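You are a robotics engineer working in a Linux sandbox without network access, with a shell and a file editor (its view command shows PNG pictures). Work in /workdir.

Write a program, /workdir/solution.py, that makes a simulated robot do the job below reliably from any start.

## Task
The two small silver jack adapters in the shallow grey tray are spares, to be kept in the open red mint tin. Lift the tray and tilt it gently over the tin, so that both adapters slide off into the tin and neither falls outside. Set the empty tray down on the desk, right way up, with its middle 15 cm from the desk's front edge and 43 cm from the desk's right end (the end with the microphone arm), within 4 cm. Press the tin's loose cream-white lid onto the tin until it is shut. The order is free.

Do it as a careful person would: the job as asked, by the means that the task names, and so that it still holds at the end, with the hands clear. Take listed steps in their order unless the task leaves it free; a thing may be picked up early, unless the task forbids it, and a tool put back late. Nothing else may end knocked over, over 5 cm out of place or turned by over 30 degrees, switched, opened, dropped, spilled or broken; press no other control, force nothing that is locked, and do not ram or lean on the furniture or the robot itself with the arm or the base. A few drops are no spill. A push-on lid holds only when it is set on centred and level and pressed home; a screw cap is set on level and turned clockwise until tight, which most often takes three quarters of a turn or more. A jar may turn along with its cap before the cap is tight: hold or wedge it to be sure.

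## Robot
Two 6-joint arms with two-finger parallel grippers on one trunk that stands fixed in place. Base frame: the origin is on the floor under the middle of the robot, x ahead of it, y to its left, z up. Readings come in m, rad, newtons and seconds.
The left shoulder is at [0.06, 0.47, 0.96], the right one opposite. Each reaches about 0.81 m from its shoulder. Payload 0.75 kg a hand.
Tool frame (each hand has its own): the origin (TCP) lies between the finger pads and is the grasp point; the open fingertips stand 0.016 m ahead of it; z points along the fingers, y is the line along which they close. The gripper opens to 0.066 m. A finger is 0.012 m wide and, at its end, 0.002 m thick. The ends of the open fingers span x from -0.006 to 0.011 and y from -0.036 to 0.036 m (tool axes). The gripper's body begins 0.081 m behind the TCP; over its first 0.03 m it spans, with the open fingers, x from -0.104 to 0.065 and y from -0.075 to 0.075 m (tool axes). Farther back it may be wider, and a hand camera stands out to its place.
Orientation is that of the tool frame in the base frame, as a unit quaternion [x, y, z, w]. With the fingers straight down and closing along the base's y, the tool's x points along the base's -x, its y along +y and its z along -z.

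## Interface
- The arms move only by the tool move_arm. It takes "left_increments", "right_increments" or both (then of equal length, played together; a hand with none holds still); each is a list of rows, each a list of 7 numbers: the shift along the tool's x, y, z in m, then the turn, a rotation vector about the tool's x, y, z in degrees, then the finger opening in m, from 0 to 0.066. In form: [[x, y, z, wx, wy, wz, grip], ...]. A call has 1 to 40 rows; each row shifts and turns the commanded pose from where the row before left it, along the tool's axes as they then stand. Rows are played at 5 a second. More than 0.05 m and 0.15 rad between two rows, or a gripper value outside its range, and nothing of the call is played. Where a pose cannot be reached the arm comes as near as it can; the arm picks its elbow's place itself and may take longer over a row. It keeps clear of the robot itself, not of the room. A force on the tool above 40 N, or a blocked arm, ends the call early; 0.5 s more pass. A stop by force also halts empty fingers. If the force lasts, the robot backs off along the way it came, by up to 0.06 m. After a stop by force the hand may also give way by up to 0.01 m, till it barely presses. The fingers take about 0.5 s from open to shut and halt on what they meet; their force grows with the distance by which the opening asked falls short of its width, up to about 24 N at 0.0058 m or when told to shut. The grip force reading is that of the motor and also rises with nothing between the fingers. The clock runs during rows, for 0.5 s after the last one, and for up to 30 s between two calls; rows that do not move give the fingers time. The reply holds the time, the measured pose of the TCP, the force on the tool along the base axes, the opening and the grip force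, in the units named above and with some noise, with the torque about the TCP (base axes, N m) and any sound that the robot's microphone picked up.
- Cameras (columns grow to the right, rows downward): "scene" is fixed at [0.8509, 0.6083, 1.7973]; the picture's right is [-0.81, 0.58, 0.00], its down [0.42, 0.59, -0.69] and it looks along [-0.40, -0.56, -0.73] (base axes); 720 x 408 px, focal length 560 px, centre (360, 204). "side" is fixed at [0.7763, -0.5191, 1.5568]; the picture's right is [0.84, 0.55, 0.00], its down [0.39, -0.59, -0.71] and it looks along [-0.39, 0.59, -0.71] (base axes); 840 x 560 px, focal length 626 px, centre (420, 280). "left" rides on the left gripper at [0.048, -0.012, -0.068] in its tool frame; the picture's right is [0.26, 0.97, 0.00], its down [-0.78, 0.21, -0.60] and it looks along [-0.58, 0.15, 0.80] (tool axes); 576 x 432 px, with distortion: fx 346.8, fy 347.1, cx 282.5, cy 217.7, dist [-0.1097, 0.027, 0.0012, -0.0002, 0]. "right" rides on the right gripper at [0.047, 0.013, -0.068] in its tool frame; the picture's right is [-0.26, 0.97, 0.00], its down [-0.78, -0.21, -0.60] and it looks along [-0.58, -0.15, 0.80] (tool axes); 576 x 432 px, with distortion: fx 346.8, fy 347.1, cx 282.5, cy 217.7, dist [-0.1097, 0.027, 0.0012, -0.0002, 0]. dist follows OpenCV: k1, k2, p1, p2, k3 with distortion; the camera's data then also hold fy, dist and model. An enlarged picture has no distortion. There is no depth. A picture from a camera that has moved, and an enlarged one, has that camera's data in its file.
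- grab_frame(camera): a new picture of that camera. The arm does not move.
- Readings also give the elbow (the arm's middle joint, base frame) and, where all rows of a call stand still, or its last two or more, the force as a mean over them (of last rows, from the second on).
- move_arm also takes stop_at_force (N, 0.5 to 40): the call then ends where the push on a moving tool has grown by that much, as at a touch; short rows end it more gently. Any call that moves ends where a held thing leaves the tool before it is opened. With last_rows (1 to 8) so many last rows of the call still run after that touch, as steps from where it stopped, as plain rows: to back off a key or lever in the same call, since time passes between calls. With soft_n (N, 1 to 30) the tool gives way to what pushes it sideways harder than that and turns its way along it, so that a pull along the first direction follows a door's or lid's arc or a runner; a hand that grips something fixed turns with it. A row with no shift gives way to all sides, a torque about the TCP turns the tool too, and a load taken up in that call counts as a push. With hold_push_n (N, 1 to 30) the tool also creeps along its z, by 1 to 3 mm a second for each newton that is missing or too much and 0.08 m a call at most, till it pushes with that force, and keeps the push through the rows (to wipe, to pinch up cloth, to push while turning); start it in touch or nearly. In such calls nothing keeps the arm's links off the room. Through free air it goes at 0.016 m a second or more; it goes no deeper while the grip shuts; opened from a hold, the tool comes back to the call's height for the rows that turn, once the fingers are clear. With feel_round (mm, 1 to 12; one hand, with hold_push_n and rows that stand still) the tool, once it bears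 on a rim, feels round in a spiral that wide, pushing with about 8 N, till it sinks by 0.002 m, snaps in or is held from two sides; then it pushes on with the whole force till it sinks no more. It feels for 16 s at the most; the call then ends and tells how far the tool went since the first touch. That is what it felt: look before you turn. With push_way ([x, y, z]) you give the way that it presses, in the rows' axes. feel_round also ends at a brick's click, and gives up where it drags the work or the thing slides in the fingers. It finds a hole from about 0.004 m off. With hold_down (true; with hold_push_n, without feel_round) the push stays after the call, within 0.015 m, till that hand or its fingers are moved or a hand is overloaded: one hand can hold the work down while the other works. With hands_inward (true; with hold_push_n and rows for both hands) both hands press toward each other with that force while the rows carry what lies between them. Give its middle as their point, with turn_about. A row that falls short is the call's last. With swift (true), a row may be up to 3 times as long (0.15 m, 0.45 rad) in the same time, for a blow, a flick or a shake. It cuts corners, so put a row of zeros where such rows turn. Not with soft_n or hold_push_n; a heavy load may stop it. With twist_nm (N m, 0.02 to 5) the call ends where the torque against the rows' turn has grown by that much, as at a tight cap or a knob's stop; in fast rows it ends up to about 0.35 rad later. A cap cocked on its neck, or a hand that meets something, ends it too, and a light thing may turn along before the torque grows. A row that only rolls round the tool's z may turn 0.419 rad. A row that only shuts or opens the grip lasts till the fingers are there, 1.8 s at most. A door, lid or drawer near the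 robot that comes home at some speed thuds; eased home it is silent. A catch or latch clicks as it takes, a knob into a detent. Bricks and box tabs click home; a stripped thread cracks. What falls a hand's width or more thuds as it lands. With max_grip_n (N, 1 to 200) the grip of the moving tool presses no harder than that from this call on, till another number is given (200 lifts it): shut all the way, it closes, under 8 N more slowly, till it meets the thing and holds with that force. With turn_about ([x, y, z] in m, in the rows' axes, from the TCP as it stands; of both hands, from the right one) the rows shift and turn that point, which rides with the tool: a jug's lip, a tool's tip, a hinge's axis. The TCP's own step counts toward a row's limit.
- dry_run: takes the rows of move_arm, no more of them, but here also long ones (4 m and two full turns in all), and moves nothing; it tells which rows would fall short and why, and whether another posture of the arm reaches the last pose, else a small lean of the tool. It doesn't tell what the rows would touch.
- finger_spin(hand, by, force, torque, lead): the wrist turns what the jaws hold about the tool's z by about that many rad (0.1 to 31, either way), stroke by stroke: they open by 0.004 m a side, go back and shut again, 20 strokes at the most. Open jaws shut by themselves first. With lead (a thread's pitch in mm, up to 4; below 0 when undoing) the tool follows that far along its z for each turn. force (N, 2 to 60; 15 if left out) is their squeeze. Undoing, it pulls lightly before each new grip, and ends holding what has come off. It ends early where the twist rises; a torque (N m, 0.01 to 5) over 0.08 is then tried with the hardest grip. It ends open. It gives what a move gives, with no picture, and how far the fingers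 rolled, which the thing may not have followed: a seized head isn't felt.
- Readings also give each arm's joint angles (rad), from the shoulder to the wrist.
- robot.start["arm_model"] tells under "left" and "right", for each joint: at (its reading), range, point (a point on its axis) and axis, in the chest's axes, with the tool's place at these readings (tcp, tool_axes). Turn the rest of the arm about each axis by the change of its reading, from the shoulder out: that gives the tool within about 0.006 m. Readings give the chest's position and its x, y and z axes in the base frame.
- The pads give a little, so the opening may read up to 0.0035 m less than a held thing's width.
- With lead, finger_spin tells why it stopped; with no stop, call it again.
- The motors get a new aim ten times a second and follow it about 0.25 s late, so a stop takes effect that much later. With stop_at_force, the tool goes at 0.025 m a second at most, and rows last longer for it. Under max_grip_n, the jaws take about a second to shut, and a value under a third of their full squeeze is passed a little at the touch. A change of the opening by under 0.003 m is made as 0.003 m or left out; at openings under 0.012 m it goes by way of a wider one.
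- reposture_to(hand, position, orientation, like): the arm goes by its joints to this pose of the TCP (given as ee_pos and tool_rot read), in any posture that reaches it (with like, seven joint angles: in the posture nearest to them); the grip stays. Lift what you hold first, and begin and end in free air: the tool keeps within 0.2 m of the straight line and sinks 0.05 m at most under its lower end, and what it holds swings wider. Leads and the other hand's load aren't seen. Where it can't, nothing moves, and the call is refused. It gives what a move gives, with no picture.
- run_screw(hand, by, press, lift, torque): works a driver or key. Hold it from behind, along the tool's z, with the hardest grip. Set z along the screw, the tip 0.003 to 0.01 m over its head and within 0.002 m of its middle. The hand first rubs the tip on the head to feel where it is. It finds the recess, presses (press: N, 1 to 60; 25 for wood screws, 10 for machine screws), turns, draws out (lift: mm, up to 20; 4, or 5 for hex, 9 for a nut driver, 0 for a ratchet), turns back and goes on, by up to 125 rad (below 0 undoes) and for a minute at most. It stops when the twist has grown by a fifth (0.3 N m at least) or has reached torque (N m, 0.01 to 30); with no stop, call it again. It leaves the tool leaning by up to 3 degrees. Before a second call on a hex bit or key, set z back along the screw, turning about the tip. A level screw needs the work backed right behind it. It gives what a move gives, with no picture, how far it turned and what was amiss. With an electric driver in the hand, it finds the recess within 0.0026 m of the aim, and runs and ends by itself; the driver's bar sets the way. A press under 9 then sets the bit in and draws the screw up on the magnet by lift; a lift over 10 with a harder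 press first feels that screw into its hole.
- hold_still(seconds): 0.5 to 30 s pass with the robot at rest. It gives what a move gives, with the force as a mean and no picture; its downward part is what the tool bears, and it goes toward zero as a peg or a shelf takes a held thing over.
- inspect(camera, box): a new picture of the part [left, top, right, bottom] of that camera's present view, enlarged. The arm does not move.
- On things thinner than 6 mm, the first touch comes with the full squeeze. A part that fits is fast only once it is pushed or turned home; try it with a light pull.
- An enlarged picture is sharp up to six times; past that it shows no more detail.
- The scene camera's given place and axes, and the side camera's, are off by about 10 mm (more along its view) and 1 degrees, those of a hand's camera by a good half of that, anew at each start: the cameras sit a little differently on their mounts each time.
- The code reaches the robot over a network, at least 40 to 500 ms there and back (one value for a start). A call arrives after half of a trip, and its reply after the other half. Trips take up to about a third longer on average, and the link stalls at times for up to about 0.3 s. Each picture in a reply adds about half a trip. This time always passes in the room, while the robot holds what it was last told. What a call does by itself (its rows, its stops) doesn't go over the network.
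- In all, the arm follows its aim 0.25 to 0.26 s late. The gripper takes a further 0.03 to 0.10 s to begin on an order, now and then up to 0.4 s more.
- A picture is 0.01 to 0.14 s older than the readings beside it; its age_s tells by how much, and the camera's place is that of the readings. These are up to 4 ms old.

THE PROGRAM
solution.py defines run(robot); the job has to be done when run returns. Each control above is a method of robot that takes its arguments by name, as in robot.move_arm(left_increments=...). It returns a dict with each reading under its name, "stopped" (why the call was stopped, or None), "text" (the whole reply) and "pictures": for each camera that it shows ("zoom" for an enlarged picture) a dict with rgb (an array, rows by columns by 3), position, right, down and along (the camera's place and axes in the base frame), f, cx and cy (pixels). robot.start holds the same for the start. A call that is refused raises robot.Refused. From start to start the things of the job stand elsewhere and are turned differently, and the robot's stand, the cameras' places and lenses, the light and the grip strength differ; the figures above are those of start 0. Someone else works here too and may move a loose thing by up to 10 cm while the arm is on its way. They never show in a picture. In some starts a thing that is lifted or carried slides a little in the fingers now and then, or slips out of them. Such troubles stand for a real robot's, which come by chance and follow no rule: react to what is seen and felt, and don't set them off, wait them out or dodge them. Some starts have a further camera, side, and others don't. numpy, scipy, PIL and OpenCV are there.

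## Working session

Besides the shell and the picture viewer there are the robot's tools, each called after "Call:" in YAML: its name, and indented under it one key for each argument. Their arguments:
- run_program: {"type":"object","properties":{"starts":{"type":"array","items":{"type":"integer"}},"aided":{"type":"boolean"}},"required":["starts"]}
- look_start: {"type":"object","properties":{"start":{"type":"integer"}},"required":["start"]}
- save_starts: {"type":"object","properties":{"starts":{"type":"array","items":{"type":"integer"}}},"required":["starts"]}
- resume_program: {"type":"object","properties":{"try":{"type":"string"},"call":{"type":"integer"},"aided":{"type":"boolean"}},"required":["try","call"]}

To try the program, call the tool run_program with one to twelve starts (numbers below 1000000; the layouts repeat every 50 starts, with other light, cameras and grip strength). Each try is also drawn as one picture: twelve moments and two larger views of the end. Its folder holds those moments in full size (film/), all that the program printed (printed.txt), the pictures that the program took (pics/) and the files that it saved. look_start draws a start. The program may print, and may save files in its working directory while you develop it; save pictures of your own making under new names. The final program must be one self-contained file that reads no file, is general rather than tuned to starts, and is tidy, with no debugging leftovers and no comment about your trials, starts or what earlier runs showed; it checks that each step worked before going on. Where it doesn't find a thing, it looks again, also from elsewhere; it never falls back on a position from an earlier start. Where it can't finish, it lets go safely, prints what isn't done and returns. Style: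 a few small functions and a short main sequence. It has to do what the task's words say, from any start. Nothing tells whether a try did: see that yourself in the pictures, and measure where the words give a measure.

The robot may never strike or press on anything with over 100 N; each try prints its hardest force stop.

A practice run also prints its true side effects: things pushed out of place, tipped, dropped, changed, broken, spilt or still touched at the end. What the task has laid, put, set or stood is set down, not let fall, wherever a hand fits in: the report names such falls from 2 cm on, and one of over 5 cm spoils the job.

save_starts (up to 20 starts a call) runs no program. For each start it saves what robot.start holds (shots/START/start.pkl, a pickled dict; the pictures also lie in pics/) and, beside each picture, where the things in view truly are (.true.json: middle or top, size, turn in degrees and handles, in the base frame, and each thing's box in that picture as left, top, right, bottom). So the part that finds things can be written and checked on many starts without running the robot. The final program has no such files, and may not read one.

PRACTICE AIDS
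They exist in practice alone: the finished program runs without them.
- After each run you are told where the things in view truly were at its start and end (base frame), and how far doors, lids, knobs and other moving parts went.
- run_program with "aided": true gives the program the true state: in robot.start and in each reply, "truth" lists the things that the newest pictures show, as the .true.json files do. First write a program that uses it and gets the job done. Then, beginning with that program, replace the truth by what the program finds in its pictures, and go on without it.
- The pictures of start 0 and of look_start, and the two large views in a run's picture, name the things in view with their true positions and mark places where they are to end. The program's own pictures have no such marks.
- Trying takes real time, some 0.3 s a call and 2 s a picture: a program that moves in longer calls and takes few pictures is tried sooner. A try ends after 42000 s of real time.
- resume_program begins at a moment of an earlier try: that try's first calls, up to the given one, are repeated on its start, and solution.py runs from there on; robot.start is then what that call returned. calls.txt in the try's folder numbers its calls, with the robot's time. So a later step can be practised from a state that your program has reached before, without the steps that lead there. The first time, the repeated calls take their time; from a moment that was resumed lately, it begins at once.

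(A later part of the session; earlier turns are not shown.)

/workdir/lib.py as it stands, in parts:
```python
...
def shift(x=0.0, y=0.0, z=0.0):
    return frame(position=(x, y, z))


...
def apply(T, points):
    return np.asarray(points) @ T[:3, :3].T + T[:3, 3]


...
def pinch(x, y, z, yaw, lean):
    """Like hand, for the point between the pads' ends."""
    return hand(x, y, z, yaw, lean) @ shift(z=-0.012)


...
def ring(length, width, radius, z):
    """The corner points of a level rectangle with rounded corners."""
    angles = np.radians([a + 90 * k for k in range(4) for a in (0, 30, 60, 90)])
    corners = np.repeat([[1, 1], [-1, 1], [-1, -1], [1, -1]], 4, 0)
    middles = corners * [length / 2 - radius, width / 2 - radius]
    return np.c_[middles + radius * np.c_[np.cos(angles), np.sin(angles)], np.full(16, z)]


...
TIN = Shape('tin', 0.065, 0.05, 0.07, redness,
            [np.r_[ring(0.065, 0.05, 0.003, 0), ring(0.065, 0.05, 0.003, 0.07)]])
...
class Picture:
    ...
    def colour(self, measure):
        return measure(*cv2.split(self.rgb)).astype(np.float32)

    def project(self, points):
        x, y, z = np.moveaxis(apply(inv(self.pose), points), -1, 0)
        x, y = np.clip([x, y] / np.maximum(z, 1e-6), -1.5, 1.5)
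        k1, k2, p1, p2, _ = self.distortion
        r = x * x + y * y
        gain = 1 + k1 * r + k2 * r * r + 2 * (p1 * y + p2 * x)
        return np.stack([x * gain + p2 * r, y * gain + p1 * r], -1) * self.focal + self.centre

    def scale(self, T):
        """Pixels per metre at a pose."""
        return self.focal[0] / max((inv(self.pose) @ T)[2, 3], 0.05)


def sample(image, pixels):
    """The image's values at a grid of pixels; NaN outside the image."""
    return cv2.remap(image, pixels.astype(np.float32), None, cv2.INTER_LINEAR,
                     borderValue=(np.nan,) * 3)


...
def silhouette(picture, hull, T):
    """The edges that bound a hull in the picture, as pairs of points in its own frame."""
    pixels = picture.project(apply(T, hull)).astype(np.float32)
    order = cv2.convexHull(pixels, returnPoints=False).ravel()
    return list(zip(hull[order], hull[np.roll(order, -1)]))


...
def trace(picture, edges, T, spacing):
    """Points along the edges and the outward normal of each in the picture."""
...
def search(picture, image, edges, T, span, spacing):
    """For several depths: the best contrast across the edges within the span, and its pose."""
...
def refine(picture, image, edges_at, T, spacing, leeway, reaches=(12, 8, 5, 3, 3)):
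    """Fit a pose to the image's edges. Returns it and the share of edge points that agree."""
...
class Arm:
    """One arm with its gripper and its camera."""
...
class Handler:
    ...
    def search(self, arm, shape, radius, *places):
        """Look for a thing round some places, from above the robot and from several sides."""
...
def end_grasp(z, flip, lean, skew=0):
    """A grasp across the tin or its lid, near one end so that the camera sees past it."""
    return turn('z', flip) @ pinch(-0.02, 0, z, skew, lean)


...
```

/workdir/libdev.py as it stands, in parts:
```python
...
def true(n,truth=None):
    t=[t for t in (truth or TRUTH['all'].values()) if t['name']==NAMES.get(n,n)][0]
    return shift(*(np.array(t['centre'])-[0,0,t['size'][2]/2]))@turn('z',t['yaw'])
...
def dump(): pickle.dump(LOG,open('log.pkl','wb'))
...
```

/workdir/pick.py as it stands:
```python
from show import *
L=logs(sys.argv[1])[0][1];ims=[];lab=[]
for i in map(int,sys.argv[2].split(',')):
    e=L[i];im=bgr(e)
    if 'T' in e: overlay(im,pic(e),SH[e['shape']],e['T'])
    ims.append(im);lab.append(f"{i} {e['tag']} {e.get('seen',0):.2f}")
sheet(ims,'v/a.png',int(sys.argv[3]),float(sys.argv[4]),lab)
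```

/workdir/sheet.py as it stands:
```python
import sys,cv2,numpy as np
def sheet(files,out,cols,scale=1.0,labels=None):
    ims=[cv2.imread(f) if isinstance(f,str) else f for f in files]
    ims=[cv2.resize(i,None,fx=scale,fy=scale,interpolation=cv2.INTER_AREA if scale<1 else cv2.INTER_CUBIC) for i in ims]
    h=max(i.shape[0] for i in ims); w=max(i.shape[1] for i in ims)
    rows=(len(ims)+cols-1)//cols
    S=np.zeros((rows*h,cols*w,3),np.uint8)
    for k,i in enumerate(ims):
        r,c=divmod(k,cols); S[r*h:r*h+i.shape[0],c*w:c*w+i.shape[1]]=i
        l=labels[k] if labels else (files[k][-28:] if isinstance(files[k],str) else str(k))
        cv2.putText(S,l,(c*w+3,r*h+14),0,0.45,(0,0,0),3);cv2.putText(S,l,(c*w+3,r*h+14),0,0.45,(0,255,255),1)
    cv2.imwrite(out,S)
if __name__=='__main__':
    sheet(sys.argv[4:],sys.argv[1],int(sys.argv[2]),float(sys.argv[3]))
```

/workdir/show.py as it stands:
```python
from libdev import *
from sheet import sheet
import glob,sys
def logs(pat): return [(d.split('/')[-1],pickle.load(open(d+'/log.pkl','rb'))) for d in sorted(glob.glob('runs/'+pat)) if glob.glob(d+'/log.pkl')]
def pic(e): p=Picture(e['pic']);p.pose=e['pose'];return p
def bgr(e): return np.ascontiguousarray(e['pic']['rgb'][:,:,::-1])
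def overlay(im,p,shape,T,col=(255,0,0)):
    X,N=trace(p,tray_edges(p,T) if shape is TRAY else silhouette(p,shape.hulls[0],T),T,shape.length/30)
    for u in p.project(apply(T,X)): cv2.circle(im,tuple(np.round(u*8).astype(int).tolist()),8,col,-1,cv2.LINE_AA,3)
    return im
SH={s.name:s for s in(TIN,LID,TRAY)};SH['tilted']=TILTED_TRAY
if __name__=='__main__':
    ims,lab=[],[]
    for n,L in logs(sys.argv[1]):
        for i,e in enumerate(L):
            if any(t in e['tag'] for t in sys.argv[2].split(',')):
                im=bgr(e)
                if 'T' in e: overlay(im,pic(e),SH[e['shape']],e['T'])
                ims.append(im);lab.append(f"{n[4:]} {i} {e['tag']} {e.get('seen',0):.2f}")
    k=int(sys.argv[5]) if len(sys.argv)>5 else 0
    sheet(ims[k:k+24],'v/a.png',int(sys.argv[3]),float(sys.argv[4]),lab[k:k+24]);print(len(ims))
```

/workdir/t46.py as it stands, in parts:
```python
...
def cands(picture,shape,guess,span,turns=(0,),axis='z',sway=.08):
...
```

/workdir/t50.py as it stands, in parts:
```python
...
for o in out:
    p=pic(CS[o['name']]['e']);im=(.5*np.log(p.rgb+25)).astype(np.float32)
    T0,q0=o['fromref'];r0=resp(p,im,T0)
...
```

```bash
cd /workdir; cat > t53.py <<'E'
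from show import *
from t46 import cands
from multiprocessing import Pool
import warnings;warnings.simplefilter('ignore')
cv2.setNumThreads(1)
C=[]
for n,L in logs('0[2-9]*'):
    if n<'026': continue
    for i,e in enumerate(L):
        if e.get('shape')=='tin' and e.get('span') and L[i-1].get('shape')=='lid' and L[i-1].get('span')==.006:
            C.append(dict(name=n[1:3]+'_'+n[9:]+':%d'%i,e=dict(pic=e['pic'],pose=e['pose']),T=e['T'],q=e['seen'],guess=e['guess'],span=e['span'],lid=L[i-1]['T'],truth=e['truth']))
def job(k):
    c=C[k];p=pic(c['e']);rng=np.random.default_rng(k)
    return dict(c,R=[(g,s,cands(p,TIN,g,s)) for g,s in [(c['guess'],c['span'])]+[(shift(*rng.normal(0,(.008,.008,.005)))@c['guess'],.025) for _ in range(3)]])
if __name__=='__main__':
    with Pool(2) as P: R=P.map(job,range(len(C)))
    pickle.dump(R,open('v/under.pkl','wb'));print(len(R))
    for c in R:
        tr=c['truth'];tin=true('tin',tr.values());lid=true('lid',tr.values())
        print(c['name'],c['span'],'%.2f'%c['q'],'G',((c['T']-c['guess'])[:3,3]*1000).round(),'relerr',(((c['T']-c['lid'])[:3,3]-(tin-lid)[:3,3])*1000).round())
E
time python3 t53.py | cut -c1-100 | awk '{printf "%s   ", $0; if (NR%2==0) print ""}'
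```

```text
69   28_20:52 0.025 0.49 G [-4. -2. -1.] relerr [-0. -1.  1.]   
28_20:54 0.008 0.38 G [0. 0. 0.] relerr [1. 1. 0.]   33_0:57 0.025 0.47 G [-15. -40.   5.] relerr [-1. -1.  4.]   
33_0:59 0.008 0.34 G [-1.  1. -4.] relerr [-3.  1.  0.]   33_0:61 0.008 0.34 G [-1.  0.  0.] relerr [-2.  1.  1.]   
33_0:63 0.008 0.38 G [-0.  0. -0.] relerr [-2. -0.  1.]   33_18:56 0.025 0.33 G [-4. -5. -5.] relerr [-5. -1.  1.]   
33_18:58 0.008 0.28 G [-0. -0.  1.] relerr [-5. -0.  1.]   33_18:64 0.025 0.31 G [-2. -8. -2.] relerr [-4. -0.  1.]   
33_18:66 0.008 0.26 G [1. 0. 2.] relerr [-5. -1.  1.]   33_18:76 0.025 0.33 G [-4. -5. -4.] relerr [-5. -2.  1.]   
33_18:78 0.008 0.28 G [ 0. -0.  1.] relerr [-4. -1.  0.]   33_18:88 0.025 0.31 G [-6. -3. -4.] relerr [-5. -1.  0.]   
33_18:90 0.008 0.29 G [0. 0. 0.] relerr [-5. -1.  1.]   33_36:54 0.025 0.36 G [-11.  -0.  -2.] relerr [1. 5. 0.]   
33_36:56 0.008 0.32 G [ 1.  1. -0.] relerr [1. 5. 1.]   33_38:51 0.025 0.31 G [-3.  2. -8.] relerr [-2.  4.  1.]   
33_38:53 0.008 0.33 G [1. 0. 1.] relerr [-1.  3.  2.]   33_38:55 0.008 0.31 G [-1. -0. -1.] relerr [-2.  5.  2.]   
34_0:59 0.025 0.37 G [-3. -1. -2.] relerr [-3. -1.  0.]   34_0:61 0.008 0.35 G [-0. -0.  1.] relerr [-2. -1.  0.]   
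34_0:63 0.008 0.37 G [-1.  0. -0.] relerr [-3. -1.  0.]   34_0:65 0.008 0.36 G [-0. -0.  0.] relerr [-3. -1.  1.]   
34_18:56 0.025 0.34 G [-4. -3. -1.] relerr [-5. -1.  1.]   34_18:58 0.008 0.30 G [0. 0. 0.] relerr [-5. -2.  1.]   
34_18:60 0.008 0.30 G [0. 0. 0.] relerr [-5. -1.  1.]   34_20:76 0.025 0.51 G [-4. -1. -1.] relerr [-1. -2.  1.]   
34_20:78 0.008 0.46 G [0. 0. 0.] relerr [ 0. -1.  0.]   34_20:80 0.008 0.47 G [-0. -0. -0.] relerr [-0. -1.  1.]   
34_36:51 0.025 0.42 G [-7.  0. -0.] relerr [2. 3. 1.]   34_36:53 0.008 0.43 G [-1.  0.  1.] relerr [1. 1. 2.]   
34_36:55 0.008 0.38 G [1. 0. 0.] relerr [1. 2. 2.]   34_6:51 0.025 0.51 G [-15.  -1.  -3.] relerr [ 0.  8. -0.]   
34_6:53 0.008 0.45 G [ 1. -1.  2.] relerr [1. 6. 1.]   34_6:55 0.008 0.45 G [ 0.  1. -1.] relerr [1. 7. 1.]   
35_18:62 0.025 0.33 G [-4. -5. -0.] relerr [-6. -2.  1.]   35_18:64 0.008 0.27 G [1. 1. 0.] relerr [-5.  1. -0.]   
35_18:66 0.008 0.29 G [-0. -0. -0.] relerr [-5.  0.  0.]   35_18:73 0.025 0.40 G [ 0.  1. 24.] relerr [-3. -1. -1.]   
35_18:75 0.008 0.38 G [ 0.  0. 12.] relerr [-1. -3. -5.]   35_18:77 0.008 0.37 G [ 1. -1. 11.] relerr [-2. -5. -4.]   
35_18:79 0.008 0.37 G [-1.  3. 14.] relerr [-2. -3. -1.]   35_18:81 0.008 0.37 G [-1.  2. 15.] relerr [-3. -3. -1.]   
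35_18:88 0.025 0.24 G [-1.  3. 26.] relerr [-3.  0.  1.]   35_18:90 0.008 0.23 G [-2.  3. 12.] relerr [-4.  0. -4.]   
35_18:92 0.008 0.22 G [-1.  2. 15.] relerr [-4. -1. -4.]   35_18:94 0.008 0.22 G [-1.  2. 14.] relerr [-5. -2. -4.]   
35_18:96 0.008 0.19 G [-1.  1. 14.] relerr [-5. -1. -6.]   35_36:52 0.025 0.41 G [-7.  2. -1.] relerr [ 3.  4. -0.]   
35_36:54 0.008 0.44 G [-1. -2.  1.] relerr [2. 2. 2.]   35_38:66 0.025 0.40 G [-4.  1. -2.] relerr [-1.  5.  1.]   
35_38:68 0.008 0.35 G [0. 0. 0.] relerr [-1.  4.  1.]   35_39:52 0.025 0.35 G [-1.  0. -3.] relerr [2. 4. 0.]   
35_39:54 0.008 0.31 G [ 0. -0.  0.] relerr [1. 4. 0.]   36_18:57 0.025 0.30 G [-4. -3. -1.] relerr [-5. -1.  0.]   
36_18:59 0.008 0.29 G [ 0. -0.  1.] relerr [-5. -3.  1.]   36_20:81 0.025 0.41 G [-3.  1. -2.] relerr [ 0.  3. -0.]   
36_20:83 0.008 0.45 G [-0. -2.  1.] relerr [-0.  1.  1.]   36_20:85 0.008 0.39 G [0. 1. 0.] relerr [1. 2. 0.]   
36_20:87 0.008 0.39 G [ 0.  1. -0.] relerr [ 1.  3. -1.]   36_20:89 0.008 0.41 G [-1. -1.  0.] relerr [0. 1. 0.]   
36_25:56 0.025 0.35 G [ 11.  -6. -32.] relerr [ 15. -14. -33.]   36_25:62 0.025 0.42 G [ 13.  -6. -31.] relerr [ 15. -13. -32.]   
36_25:68 0.025 0.33 G [ 13.  -1. -29.] relerr [ 17.  -9. -30.]   36_25:74 0.025 0.41 G [ 12. -15. -32.] relerr [ 15. -23. -34.]   
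36_25:80 0.025 0.41 G [ 13. -11. -33.] relerr [ 16. -20. -35.]   36_25:86 0.025 0.38 G [ 12. -12. -29.] relerr [ 16. -20. -32.]   
36_39:78 0.025 0.48 G [-3. -1. -2.] relerr [-1. -0.  1.]   36_39:80 0.008 0.42 G [0. 0. 0.] relerr [ 1. -0.  2.]   
real	0m23.380s
user	0m39.547s
sys	0m2.295s
```

```bash
cd /workdir; cat > t54.py <<'E'
from show import *
R=[c for c in pickle.load(open('v/under.pkl','rb')) if not(c['name'].startswith('35_18') and int(c['name'].split(':')[1])>70)]
def ref(c):
    if not c['name'].startswith('36_25'): return c['T'][:3,3]
    tr=c['truth'];return c['lid'][:3,3]+(true('tin',tr.values())-true('lid',tr.values()))[:3,3]
def ev(label,f):
    bad=[];good=[];wrong=[]
    for c in R:
        for g,s,cs in c['R']:
            sc=[f(q,k,(T-g)[:3,3],s) for T,q,k in cs];T,q,k=cs[np.argmax(sc)]
            e=(T[:3,3]-ref(c))*1000
            if norm(e)>6: bad.append((c['name'],e.round().astype(int).tolist(),round(q,2),round(k,2),int(min(norm(T[:3,3]-ref(c)) for T,_,_ in cs)*1000)))
            else: good.append((q,k,q+k))
    print(label,len(bad),len(good),np.percentile(good,[0,5,50],axis=0).round(2).tolist());print('   ',str(bad[:14]).replace('np.float64','').replace('np.float32',''))
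ev('q',lambda q,k,d,s:q)
ev('qc',lambda q,k,d,s:q+k)
ev('qcd',lambda q,k,d,s:q+k-.3*(norm(d)/s)**2)
ev('qcz',lambda q,k,d,s:q+k-.3*(d[2]/.015)**2)
E
python3 t54.py; python3 pick.py 036_start25 56,62,55 3 .8
```

```text
q 33 203 [[0.26, 0.21, 0.52], [0.28, 0.27, 0.58], [0.35, 0.35, 0.71]]
    [('28_20:52', [5, -14, -20], (0.27), (0.24), 22), ('28_20:54', [0, 0, 11], (0.31), (0.29), 8), ('33_0:57', [3, 11, 3], (0.24), (0.18), 11), ('33_36:56', [-1, 2, -6], (0.26), (0.26), 6), ('34_6:51', [4, -15, -14], (0.36), (0.24), 18), ('34_6:55', [0, 1, -8], (0.41), (0.35), 8), ('34_6:55', [-1, 3, -27], (0.43), (0.4), 8), ('35_38:68', [0, 1, -6], (0.31), (0.24), 6), ('36_18:57', [7, -20, -31], (0.32), (0.26), 0), ('36_25:56', [15, -14, -33], (0.35), (0.22), 6), ('36_25:56', [9, 24, 0], (0.33), (0.34), 6), ('36_25:56', [14, -24, -33], (0.3), (0.17), 6), ('36_25:56', [15, -14, -33], (0.35), (0.22), 8), ('36_25:62', [15, -13, -32], (0.42), (0.23), 5)]
qc 34 202 [[0.26, 0.21, 0.52], [0.28, 0.27, 0.58], [0.35, 0.35, 0.71]]
    [('28_20:52', [5, -14, -20], (0.27), (0.24), 22), ('28_20:54', [-1, 4, -21], (0.29), (0.32), 8), ('33_0:57', [3, 11, 3], (0.24), (0.18), 11), ('33_36:56', [-1, 2, -6], (0.26), (0.26), 6), ('34_6:51', [9, -29, -41], (0.35), (0.34), 18), ('34_6:55', [0, 1, -8], (0.41), (0.35), 8), ('34_6:55', [-1, 3, -27], (0.43), (0.4), 8), ('35_38:66', [-1, 0, 10], (0.33), (0.37), 0), ('35_38:66', [-1, 0, 10], (0.33), (0.37), 0), ('35_38:68', [0, 1, -6], (0.31), (0.24), 6), ('36_25:56', [9, 24, 0], (0.33), (0.34), 6), ('36_25:56', [9, 24, 0], (0.33), (0.34), 6), ('36_25:56', [6, -1, 1], (0.27), (0.29), 6), ('36_25:56', [9, 24, 0], (0.34), (0.34), 8)]
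qcd 19 217 [[0.26, 0.21, 0.52], [0.27, 0.27, 0.56], [0.34, 0.35, 0.71]]
    [('28_20:52', [0, 9, -21], (0.17), (0.22), 22), ('28_20:54', [0, 0, 11], (0.31), (0.29), 8), ('33_0:57', [-11, 65, -16], (0.11), (0.12), 11), ('33_0:57', [-6, 65, -3], (0.13), (0.11), 0), ('33_36:56', [-1, 2, -6], (0.26), (0.26), 6), ('34_6:51', [6, 5, -17], (0.24), (0.15), 18), ('34_6:55', [0, -1, 9], (0.35), (0.33), 8), ('34_6:55', [0, 1, -8], (0.41), (0.35), 8), ('35_38:66', [-1, 0, 10], (0.33), (0.37), 0), ('35_38:68', [0, 1, -6], (0.31), (0.24), 6), ('36_25:56', [6, -1, 1], (0.27), (0.29), 6), ('36_25:56', [6, -1, 1], (0.27), (0.29), 6), ('36_25:56', [6, -1, 1], (0.27), (0.29), 6), ('36_25:56', [5, 7, 0], (0.24), (0.28), 8)]
qcz 33 203 [[0.26, 0.21, 0.52], [0.28, 0.27, 0.58], [0.35, 0.35, 0.71]]
    [('28_20:52', [5, 49, 0], (0.16), (0.18), 22), ('28_20:54', [1, 1, 8], (0.29), (0.27), 8), ('33_0:57', [3, 11, 3], (0.24), (0.18), 11), ('33_36:56', [0, 0, 9], (0.25), (0.22), 6), ('34_6:51', [4, -15, -14], (0.36), (0.24), 18), ('34_6:55', [0, -1, 9], (0.35), (0.33), 8), ('34_6:55', [0, 1, -8], (0.41), (0.35), 8), ('35_38:66', [-1, 0, 10], (0.33), (0.37), 0), ('35_38:68', [0, 1, -6], (0.31), (0.24), 6), ('36_20:87', [0, -1, 13], (0.28), (0.29), 0), ('36_25:56', [9, 24, 0], (0.33), (0.34), 6), ('36_25:56', [9, 24, 0], (0.33), (0.34), 6), ('36_25:56', [6, -1, 1], (0.27), (0.29), 6), ('36_25:56', [9, 24, 0], (0.34), (0.34), 8)]
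```

View /workdir/v/a.png

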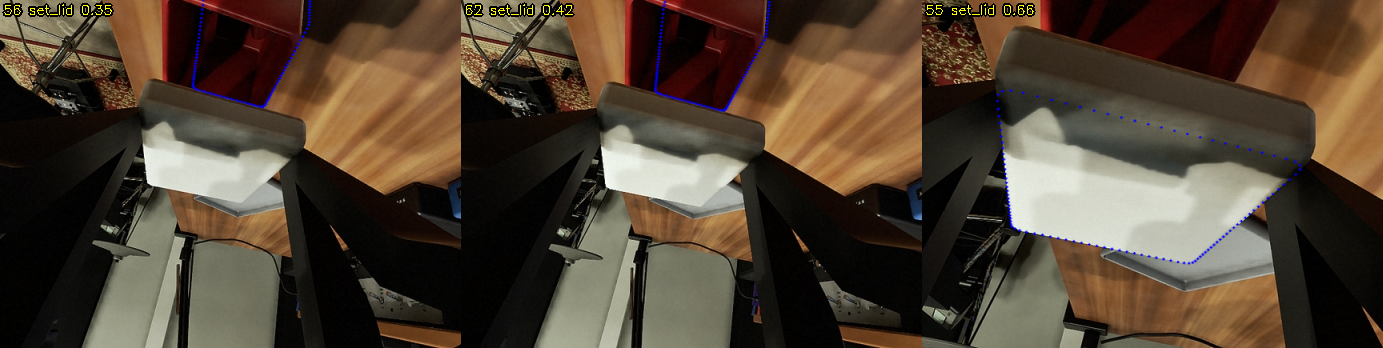

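```bash
cd /workdir; cat > t55.py <<'E'
from show import *
R=pickle.load(open('v/under.pkl','rb'));ims=[];lab=[]
for c in R:
    if c['name'] in sys.argv[1].split(','):
        ims.append(overlay(bgr(c['e']).copy(),pic(c['e']),TIN,c['T'])[:300]);lab.append(c['name'])
sheet(ims,'v/a.png',4,.66,lab)
E
python3 t55.py 28_20:52,28_20:54,33_0:57,33_0:63,33_36:54,33_36:56,33_38:51,33_38:55,34_6:51,34_6:55,36_18:57,36_18:59,36_39:78,36_39:80,35_39:52,35_39:54; grep -h "took lid" runs/03[3-6]*/trace.txt | cut -d' ' -f2-6 | sort | uniq -c
```

```text
      1 took lid left lean 10
     32 took lid left lean 20
     17 took lid left lean 30
      1 took lid left lean 40
      2 took lid left lean 50
      1 took lid right lean 30
      1 took lid right lean 40
      2 took lid right lean 50
```

View /workdir/v/a.png

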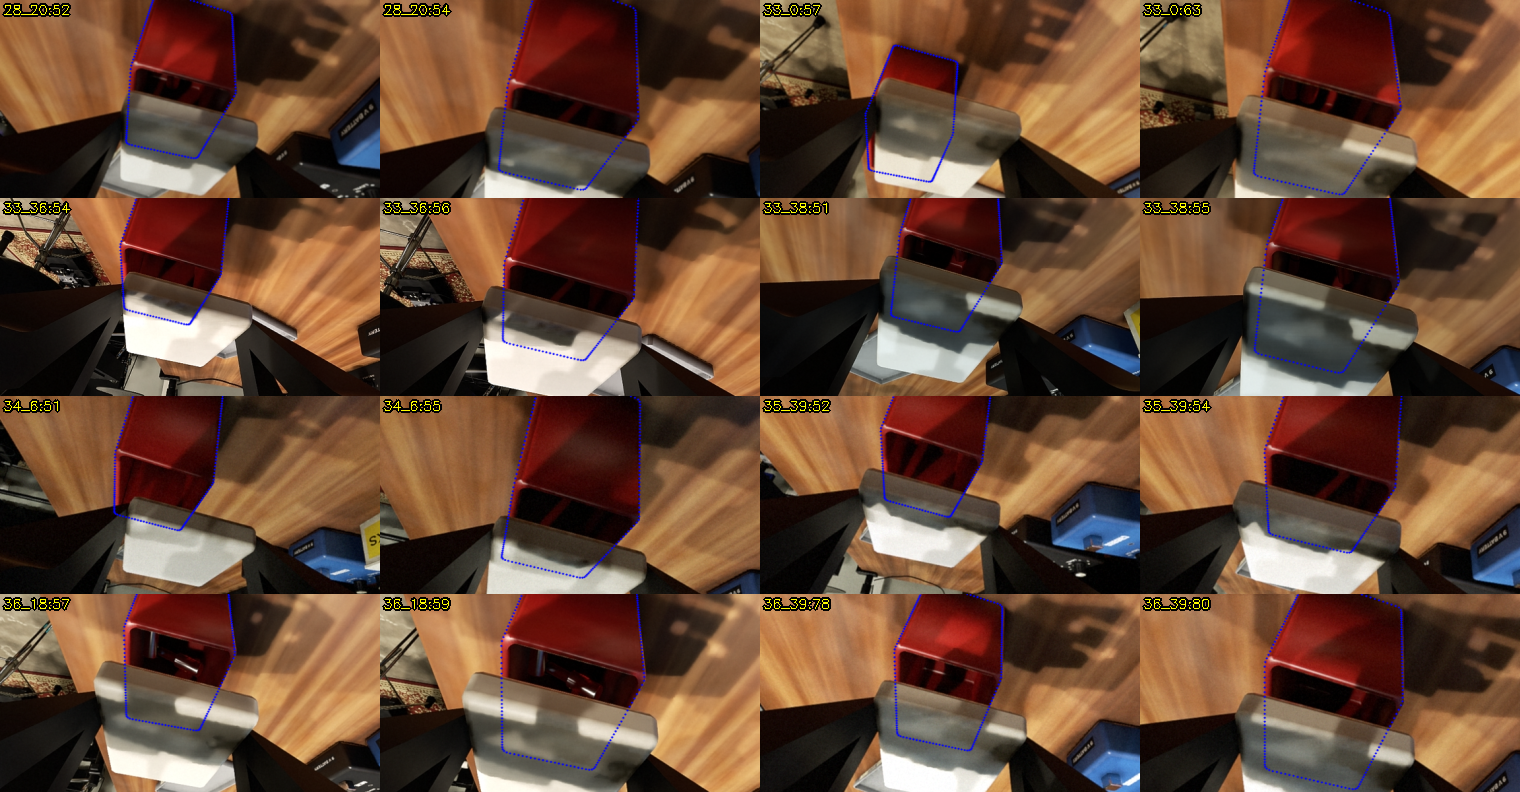

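```bash
cd /workdir; grep -h -E "TROUBLE" runs/03[3-6]*/trace.txt | cut -d' ' -f2- | cut -c1-70 | sort | uniq -c | sort -rn | head -20; cat > t56.py <<'E'
from show import *
S=pickle.load(open('shots/0/start.pkl','rb'))
class Rb: start=S
a=Arm(Rb,'left');p=a.lens
for lean in (20,30,40):
    g=end_grasp(.011,0,lean);p.pose=g@a.mount
    lid=p.project([(-.034,-.0265,0),(-.034,.0265,0)]);print('lean',lean,'lid edge',lid.round().tolist())
    for h in (.016,.025,.05,.07,.09):
        ok=[]
        for d in np.arange(-.06,.06,.002):
            T=shift(d,0,-h-.07)
            foot=p.project(apply(T,[(-.0325,-.025,0),(-.0325,.025,0)]));rim=p.project(apply(T,[(-.0325,-.025,.07),(-.0325,.025,.07)]))
            w=lid[1]-lid[0];n=np.array([w[1],-w[0]])/norm(w);n*=np.sign(-n[1])
            if foot[:,1].min()>3 and ((rim-lid[0])@n).min()>5: ok.append(round(d*1000))
        print('   h',h,ok[:1],ok[-1:])
E
python3 t56.py; grep -E "took lid|set_lid" runs/036_start25/trace.txt | head -8
```

```text
      8 take TROUBLE the lid is out of reach
      7 move TROUBLE the right arm stopped: stopped in row 4 (right hand): the
      6 move TROUBLE the left arm stopped: stopped in row 2 (left hand): the f
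      4 take TROUBLE the tin is out of reach
      3 take TROUBLE the tray is not seen where it should be
      3 take TROUBLE the tin is not seen where it should be
      2 pour TROUBLE the tin is not seen where it should be
      2 move TROUBLE the right arm stopped: stopped in row 1 (right hand): the
      2 move TROUBLE the left arm stopped: stopped in row 1 (left hand): the h
      1 touch_down TROUBLE the right arm stopped: stopped in row 1 (right hand
      1 touch_down TROUBLE the left hand feels nothing to rest on
      1 take TROUBLE the right hand has missed its grasp
      1 take TROUBLE the right arm stopped: stopped in row 1 (right hand): the
      1 pour TROUBLE the right arm stopped: stopped in row 1 (right hand): the
      1 move TROUBLE the right arm stopped: stopped in row 7 (right hand): the
      1 move TROUBLE the right arm stopped: stopped in row 6 (right hand): the
      1 move TROUBLE the right arm stopped: stopped in row 3 (right hand): the
      1 move TROUBLE the left arm stopped: stopped in row 1 (left hand): the f
      1 measure_desk TROUBLE the right arm stopped: stopped in row 7 (right ha
      1 measure_desk TROUBLE the right arm stopped: stopped in row 6 (right ha
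lean 20 lid edge [[197.0, 95.0], [394.0, 146.0]]
   h 0.016 [] []
   h 0.025 [] []
   h 0.05 [30] [36]
   h 0.07 [38] [52]
   h 0.09 [48] [58]
lean 30 lid edge [[195.0, 96.0], [399.0, 148.0]]
   h 0.016 [] []
   h 0.025 [] []
   h 0.05 [] []
   h 0.07 [] []
   h 0.09 [] []
lean 40 lid edge [[193.0, 100.0], [402.0, 153.0]]
   h 0.016 [] []
   h 0.025 [] []
   h 0.05 [] []
   h 0.07 [] []
   h 0.09 [] []
271 took lid left lean 30 to 431,-29,895/0,0,79
274 #54 set_lid lid 0.82 506,90,820/-4,0,87 G 0,-1,-1 E 2,-10,-1/-1
278 #55 set_lid lid 0.66 431,-31,898/0,-1,79 G -1,-1,-1 E -2,-17,0/-1
279 #56 set_lid tin 0.35 442,-35,768/-2,-0,82 G 11,-6,-32 E 12,-30,-32/-0
321 took lid left lean 30 to 433,-34,895/0,0,80
324 #60 set_lid lid 0.86 516,86,821/-4,0,86 G -0,-2,-1 E 2,-11,-1/-1
328 #61 set_lid lid 0.65 432,-36,900/-0,-1,80 G -1,-2,-0 E -1,-17,1/-1
329 #62 set_lid tin 0.42 446,-40,769/-3,-4,84 G 13,-6,-31 E 13,-33,-32/1
```

```bash
cd /workdir; cat > t57.py <<'E'
from show import *
from multiprocessing import Pool
import warnings;warnings.simplefilter('ignore')
cv2.setNumThreads(1)
R=[c for c in pickle.load(open('v/under.pkl','rb')) if not(c['name'].startswith('35_18') and int(c['name'].split(':')[1])>70)]
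def ref(c):
    if not c['name'].startswith('36_25'): return c['T'][:3,3]
    tr=c['truth'];return c['lid'][:3,3]+(true('tin',tr.values())-true('lid',tr.values()))[:3,3]
INNER=ring(.061,.046,.001,.07);BOX=np.r_[ring(.072,.057,.003,-.002),ring(.072,.057,.003,.014)]
def cands(p,c,guess,span,mask,inner,sway):
    image,spacing=p.colour(redness),TIN.length/12;leeway=(.03,.03,.03,sway,sway,sway);hull=TIN.hulls[0]
    if mask: cv2.fillConvexPoly(image,cv2.convexHull(np.int32(p.project(apply(c['lid'],BOX)))),np.nan)
    edges=lambda T:silhouette(p,hull,T)+([(b,a) for a,b in silhouette(p,INNER,T)] if inner else [])
    starts=list(search(p,image,edges(guess),guess,span,spacing));out=[]
    for _,T in starts:
        T,q=refine(p,image,edges,T,spacing/4,leeway)
        pts,nr=trace(p,silhouette(p,hull,T),T,TIN.length/48);px=p.project(apply(T,pts));d=np.r_[-.0015,.0015,.003,.005,.007,.009]*p.scale(T)
        f=sample(image,px[:,None]+d[:,None]*nr[:,None])
        out.append((T,q,float(np.clip(np.nan_to_num(f[:,0]-np.nanmax(f[:,1:],1)),-.15,.15).mean()/.15)))
    return out
V=[(0,1,.08),(1,0,.08),(1,1,.08),(1,1,.03)]
def job(k):
    c=R[k];p=pic(c['e']);return {v:[(g,s,cands(p,c,g,s,*v)) for g,s,_ in c['R']] for v in V}
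def ev(label,out,v,f,verbose=0):
    bad=[];good=[];E=[]
    for c,o in zip(R,out):
        for g,s,cs in o[v]:
            sc=[f(q,k,(T-g)[:3,3],s) for T,q,k in cs];T,q,k=cs[np.argmax(sc)]
            e=(T[:3,3]+T[:3,2]*.07-ref(c)-c['T'][:3,2]*.07)*1000
            if norm(e)>(9 if c['name'].startswith('36_25') else 5): bad.append((c['name'],e.round().astype(int).tolist(),round(float(q),2),round(k,2)))
            else: good.append((q,k,q+k));E.append(e)
    print(v,label,len(bad),len(good),np.percentile(good,[0,5,50],axis=0).round(2).tolist(),np.mean(E,0).round(1),np.std(E,0).round(1))
    if verbose: print('   ',bad[:14])
if __name__=='__main__':
    with Pool(2) as P: out=P.map(job,range(len(R)))
    pickle.dump(out,open('v/under2.pkl','wb'))
    for v in V:
        ev('q',out,v,lambda q,k,d,s:q)
        ev('qc',out,v,lambda q,k,d,s:q+k)
        ev('qcd',out,v,lambda q,k,d,s:q+k-.1*(norm(d)/s)**2,v[1] and v[0])
E
time python3 t57.py
```

```text
(0, 1, 0.08) q 38 198 [[0.2, 0.24, 0.48], [0.23, 0.27, 0.52], [0.29, 0.35, 0.64]] [ 0.3  0.4 -0.6] [0.9 0.7 1.4]
(0, 1, 0.08) qc 30 206 [[0.2, 0.24, 0.48], [0.23, 0.27, 0.51], [0.28, 0.35, 0.63]] [ 0.3  0.4 -0.6] [0.9 0.7 1.4]
(0, 1, 0.08) qcd 22 214 [[0.2, 0.24, 0.45], [0.21, 0.27, 0.51], [0.28, 0.35, 0.63]] [ 0.6  0.5 -0.6] [1.4 0.9 1.4]
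(1, 0, 0.08) q 43 193 [[0.21, 0.22, 0.43], [0.24, 0.28, 0.52], [0.3, 0.35, 0.66]] [-0.1  0.1  0.3] [0.6 0.3 1. ]
(1, 0, 0.08) qc 20 216 [[0.2, 0.21, 0.41], [0.22, 0.23, 0.45], [0.3, 0.34, 0.63]] [0.5 0.2 0.3] [1.9 0.9 0.9]
(1, 0, 0.08) qcd 21 215 [[0.2, 0.21, 0.41], [0.22, 0.23, 0.45], [0.3, 0.34, 0.63]] [0.5 0.2 0.3] [1.9 0.9 0.9]
(1, 1, 0.08) q 24 212 [[0.15, 0.2, 0.36], [0.2, 0.23, 0.42], [0.26, 0.34, 0.6]] [ 0.4  0.3 -1.2] [1.4 0.7 1.7]
(1, 1, 0.08) qc 10 226 [[0.15, 0.2, 0.36], [0.18, 0.22, 0.4], [0.25, 0.34, 0.59]] [ 0.6  0.4 -1. ] [1.7 0.9 1.6]
(1, 1, 0.08) qcd 12 224 [[0.15, 0.2, 0.36], [0.18, 0.22, 0.4], [0.25, 0.34, 0.59]] [ 0.6  0.4 -0.9] [1.7 0.9 1.6]
    [('33_0:57', [-8, 52, -6], 0.08, 0.12), ('33_0:57', [1, 8, 14], 0.17, 0.24), ('33_18:76', [0, 0, 6], 0.18, 0.34), ('34_6:51', [3, -9, -8], 0.24, 0.21), ('34_6:51', [4, -9, -11], 0.16, 0.23), ('36_18:57', [0, -1, -6], 0.2, 0.23), ('36_25:62', [7, 8, 1], 0.19, 0.24), ('36_25:62', [7, 8, 1], 0.19, 0.24), ('36_25:62', [6, 7, 1], 0.21, 0.25), ('36_25:62', [6, 7, 1], 0.21, 0.25), ('36_25:68', [2, -8, -16], 0.13, 0.07), ('36_25:86', [16, -20, -32], 0.19, 0.11)]
(1, 1, 0.03) q 26 210 [[0.15, 0.19, 0.36], [0.2, 0.22, 0.41], [0.26, 0.34, 0.6]] [ 0.4  0.2 -1.3] [1.4 0.8 1.6]
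(1, 1, 0.03) qc 18 218 [[0.15, 0.19, 0.36], [0.18, 0.22, 0.4], [0.26, 0.34, 0.59]] [ 0.6  0.3 -1.1] [1.7 0.9 1.5]
(1, 1, 0.03) qcd 16 220 [[0.15, 0.18, 0.35], [0.18, 0.21, 0.39], [0.26, 0.34, 0.59]] [ 0.6  0.4 -1. ] [1.7 1.  1.5]
    [('33_0:57', [-8, 52, -6], 0.08, 0.12), ('33_18:76', [0, 0, 6], 0.18, 0.34), ('34_6:51', [3, -9, -8], 0.24, 0.21), ('34_6:51', [6, -18, -17], 0.24, 0.21), ('35_18:62', [0, -1, -6], 0.19, 0.24), ('35_18:62', [0, -1, -6], 0.19, 0.24), ('35_18:62', [0, -1, -6], 0.19, 0.24), ('35_18:62', [0, -1, -6], 0.19, 0.24), ('36_18:57', [0, -1, -6], 0.2, 0.25), ('36_18:57', [0, -1, -6], 0.2, 0.25), ('36_25:62', [7, 9, 1], 0.19, 0.23), ('36_25:62', [6, 7, 1], 0.2, 0.26), ('36_25:62', [6, 7, 1], 0.21, 0.26), ('36_25:62', [6, 7, 1], 0.21, 0.26)]
real	1m3.955s
user	1m57.059s
sys	0m0.248s
```

```bash
cd /workdir; cat > t56.py <<'E'
from show import *
S=pickle.load(open('shots/0/start.pkl','rb'))
class Rb: start=S
a=Arm(Rb,'left');p=a.lens
for gx in (-.02,-.025):
  for lean in (10,20,30,40,50):
    g=pinch(gx,0,.011,0,lean);p.pose=g@a.mount
    lid=p.project([(-.034,-.0265,0),(-.034,.0265,0)]);s=''
    for h in (.012,.016,.025,.04):
        ok=[]
        for d in np.arange(-.06,.08,.001):
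            T=shift(d,0,-h-.07)
            rim=p.project(apply(T,[(-.0325,-.025,.07),(-.0325,.025,.07)]))
            w=lid[1]-lid[0];n=np.array([w[1],-w[0]])/norm(w);n*=np.sign(-n[1])
            if rim[:,1].min()>20 and ((rim-lid[0])@n).min()>5: ok.append(round(d*1000))
        s+='   h %s %s %s'%(h,ok[:1],ok[-1:])
    print(gx,'lean',lean,s)
E
python3 t56.py; for d in runs/03[3-6]*; do echo $d $(grep -E "took lid|red_unch" $d/trace.txt | awk '{ if ($2=="took") printf "%s%s ", substr($4,1,1),$6; else printf "[%s] ", $3}'); done
```

```text
-0.02 lean 10    h 0.012 [-17] [3]   h 0.016 [-16] [5]   h 0.025 [-13] [11]   h 0.04 [-9] [19]
-0.02 lean 20    h 0.012 [-15] [6]   h 0.016 [-13] [9]   h 0.025 [-8] [17]   h 0.04 [-1] [29]
-0.02 lean 30    h 0.012 [-14] [10]   h 0.016 [-11] [15]   h 0.025 [-4] [25]   h 0.04 [7] [43]
-0.02 lean 40    h 0.012 [-14] [16]   h 0.016 [-10] [23]   h 0.025 [0] [39]   h 0.04 [16] [65]
-0.02 lean 50    h 0.012 [-16] [29]   h 0.016 [-10] [41]   h 0.025 [4] [67]   h 0.04 [26] [79]
-0.025 lean 10    h 0.012 [-22] [4]   h 0.016 [-21] [6]   h 0.025 [-18] [12]   h 0.04 [-14] [21]
-0.025 lean 20    h 0.012 [-20] [7]   h 0.016 [-18] [10]   h 0.025 [-13] [18]   h 0.04 [-6] [32]
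-0.025 lean 30    h 0.012 [-19] [11]   h 0.016 [-16] [16]   h 0.025 [-9] [27]   h 0.04 [2] [46]
-0.025 lean 40    h 0.012 [-19] [17]   h 0.016 [-15] [25]   h 0.025 [-5] [41]   h 0.04 [11] [69]
-0.025 lean 50    h 0.012 [-21] [31]   h 0.016 [-15] [43]   h 0.025 [-1] [71]   h 0.04 [21] [79]
runs/033_start0 l20 l30 [0.92] l50
runs/033_start18 l20 l30 l20 l20
runs/033_start36 l30 l30 [0.88] l40
runs/033_start38 l20 l20 [0.99] l20
runs/034_start0 l20 l20 [0.94] l50
runs/034_start18 l20 l20 [0.89] l20 l10
runs/034_start20 l20 l20 [0.98] l20
runs/034_start36 l20 l20 [0.96] r50
runs/034_start6 l30 l30 [0.75] r40
runs/035_start18 l20 l20 l20 l20 l30
runs/035_start20
runs/035_start25
runs/035_start36 l20 l20 [0.96] r50
runs/035_start38 l20 l20 [0.88] l30
runs/035_start39 l30 l30 [0.96]
runs/036_start18 l20 l30 [0.98] l20
runs/036_start20 l20 l20 [0.87] l20
runs/036_start25 l30 l30 l30 l30 l30 l30
runs/036_start39 l20 l20 [0.98] r30
```

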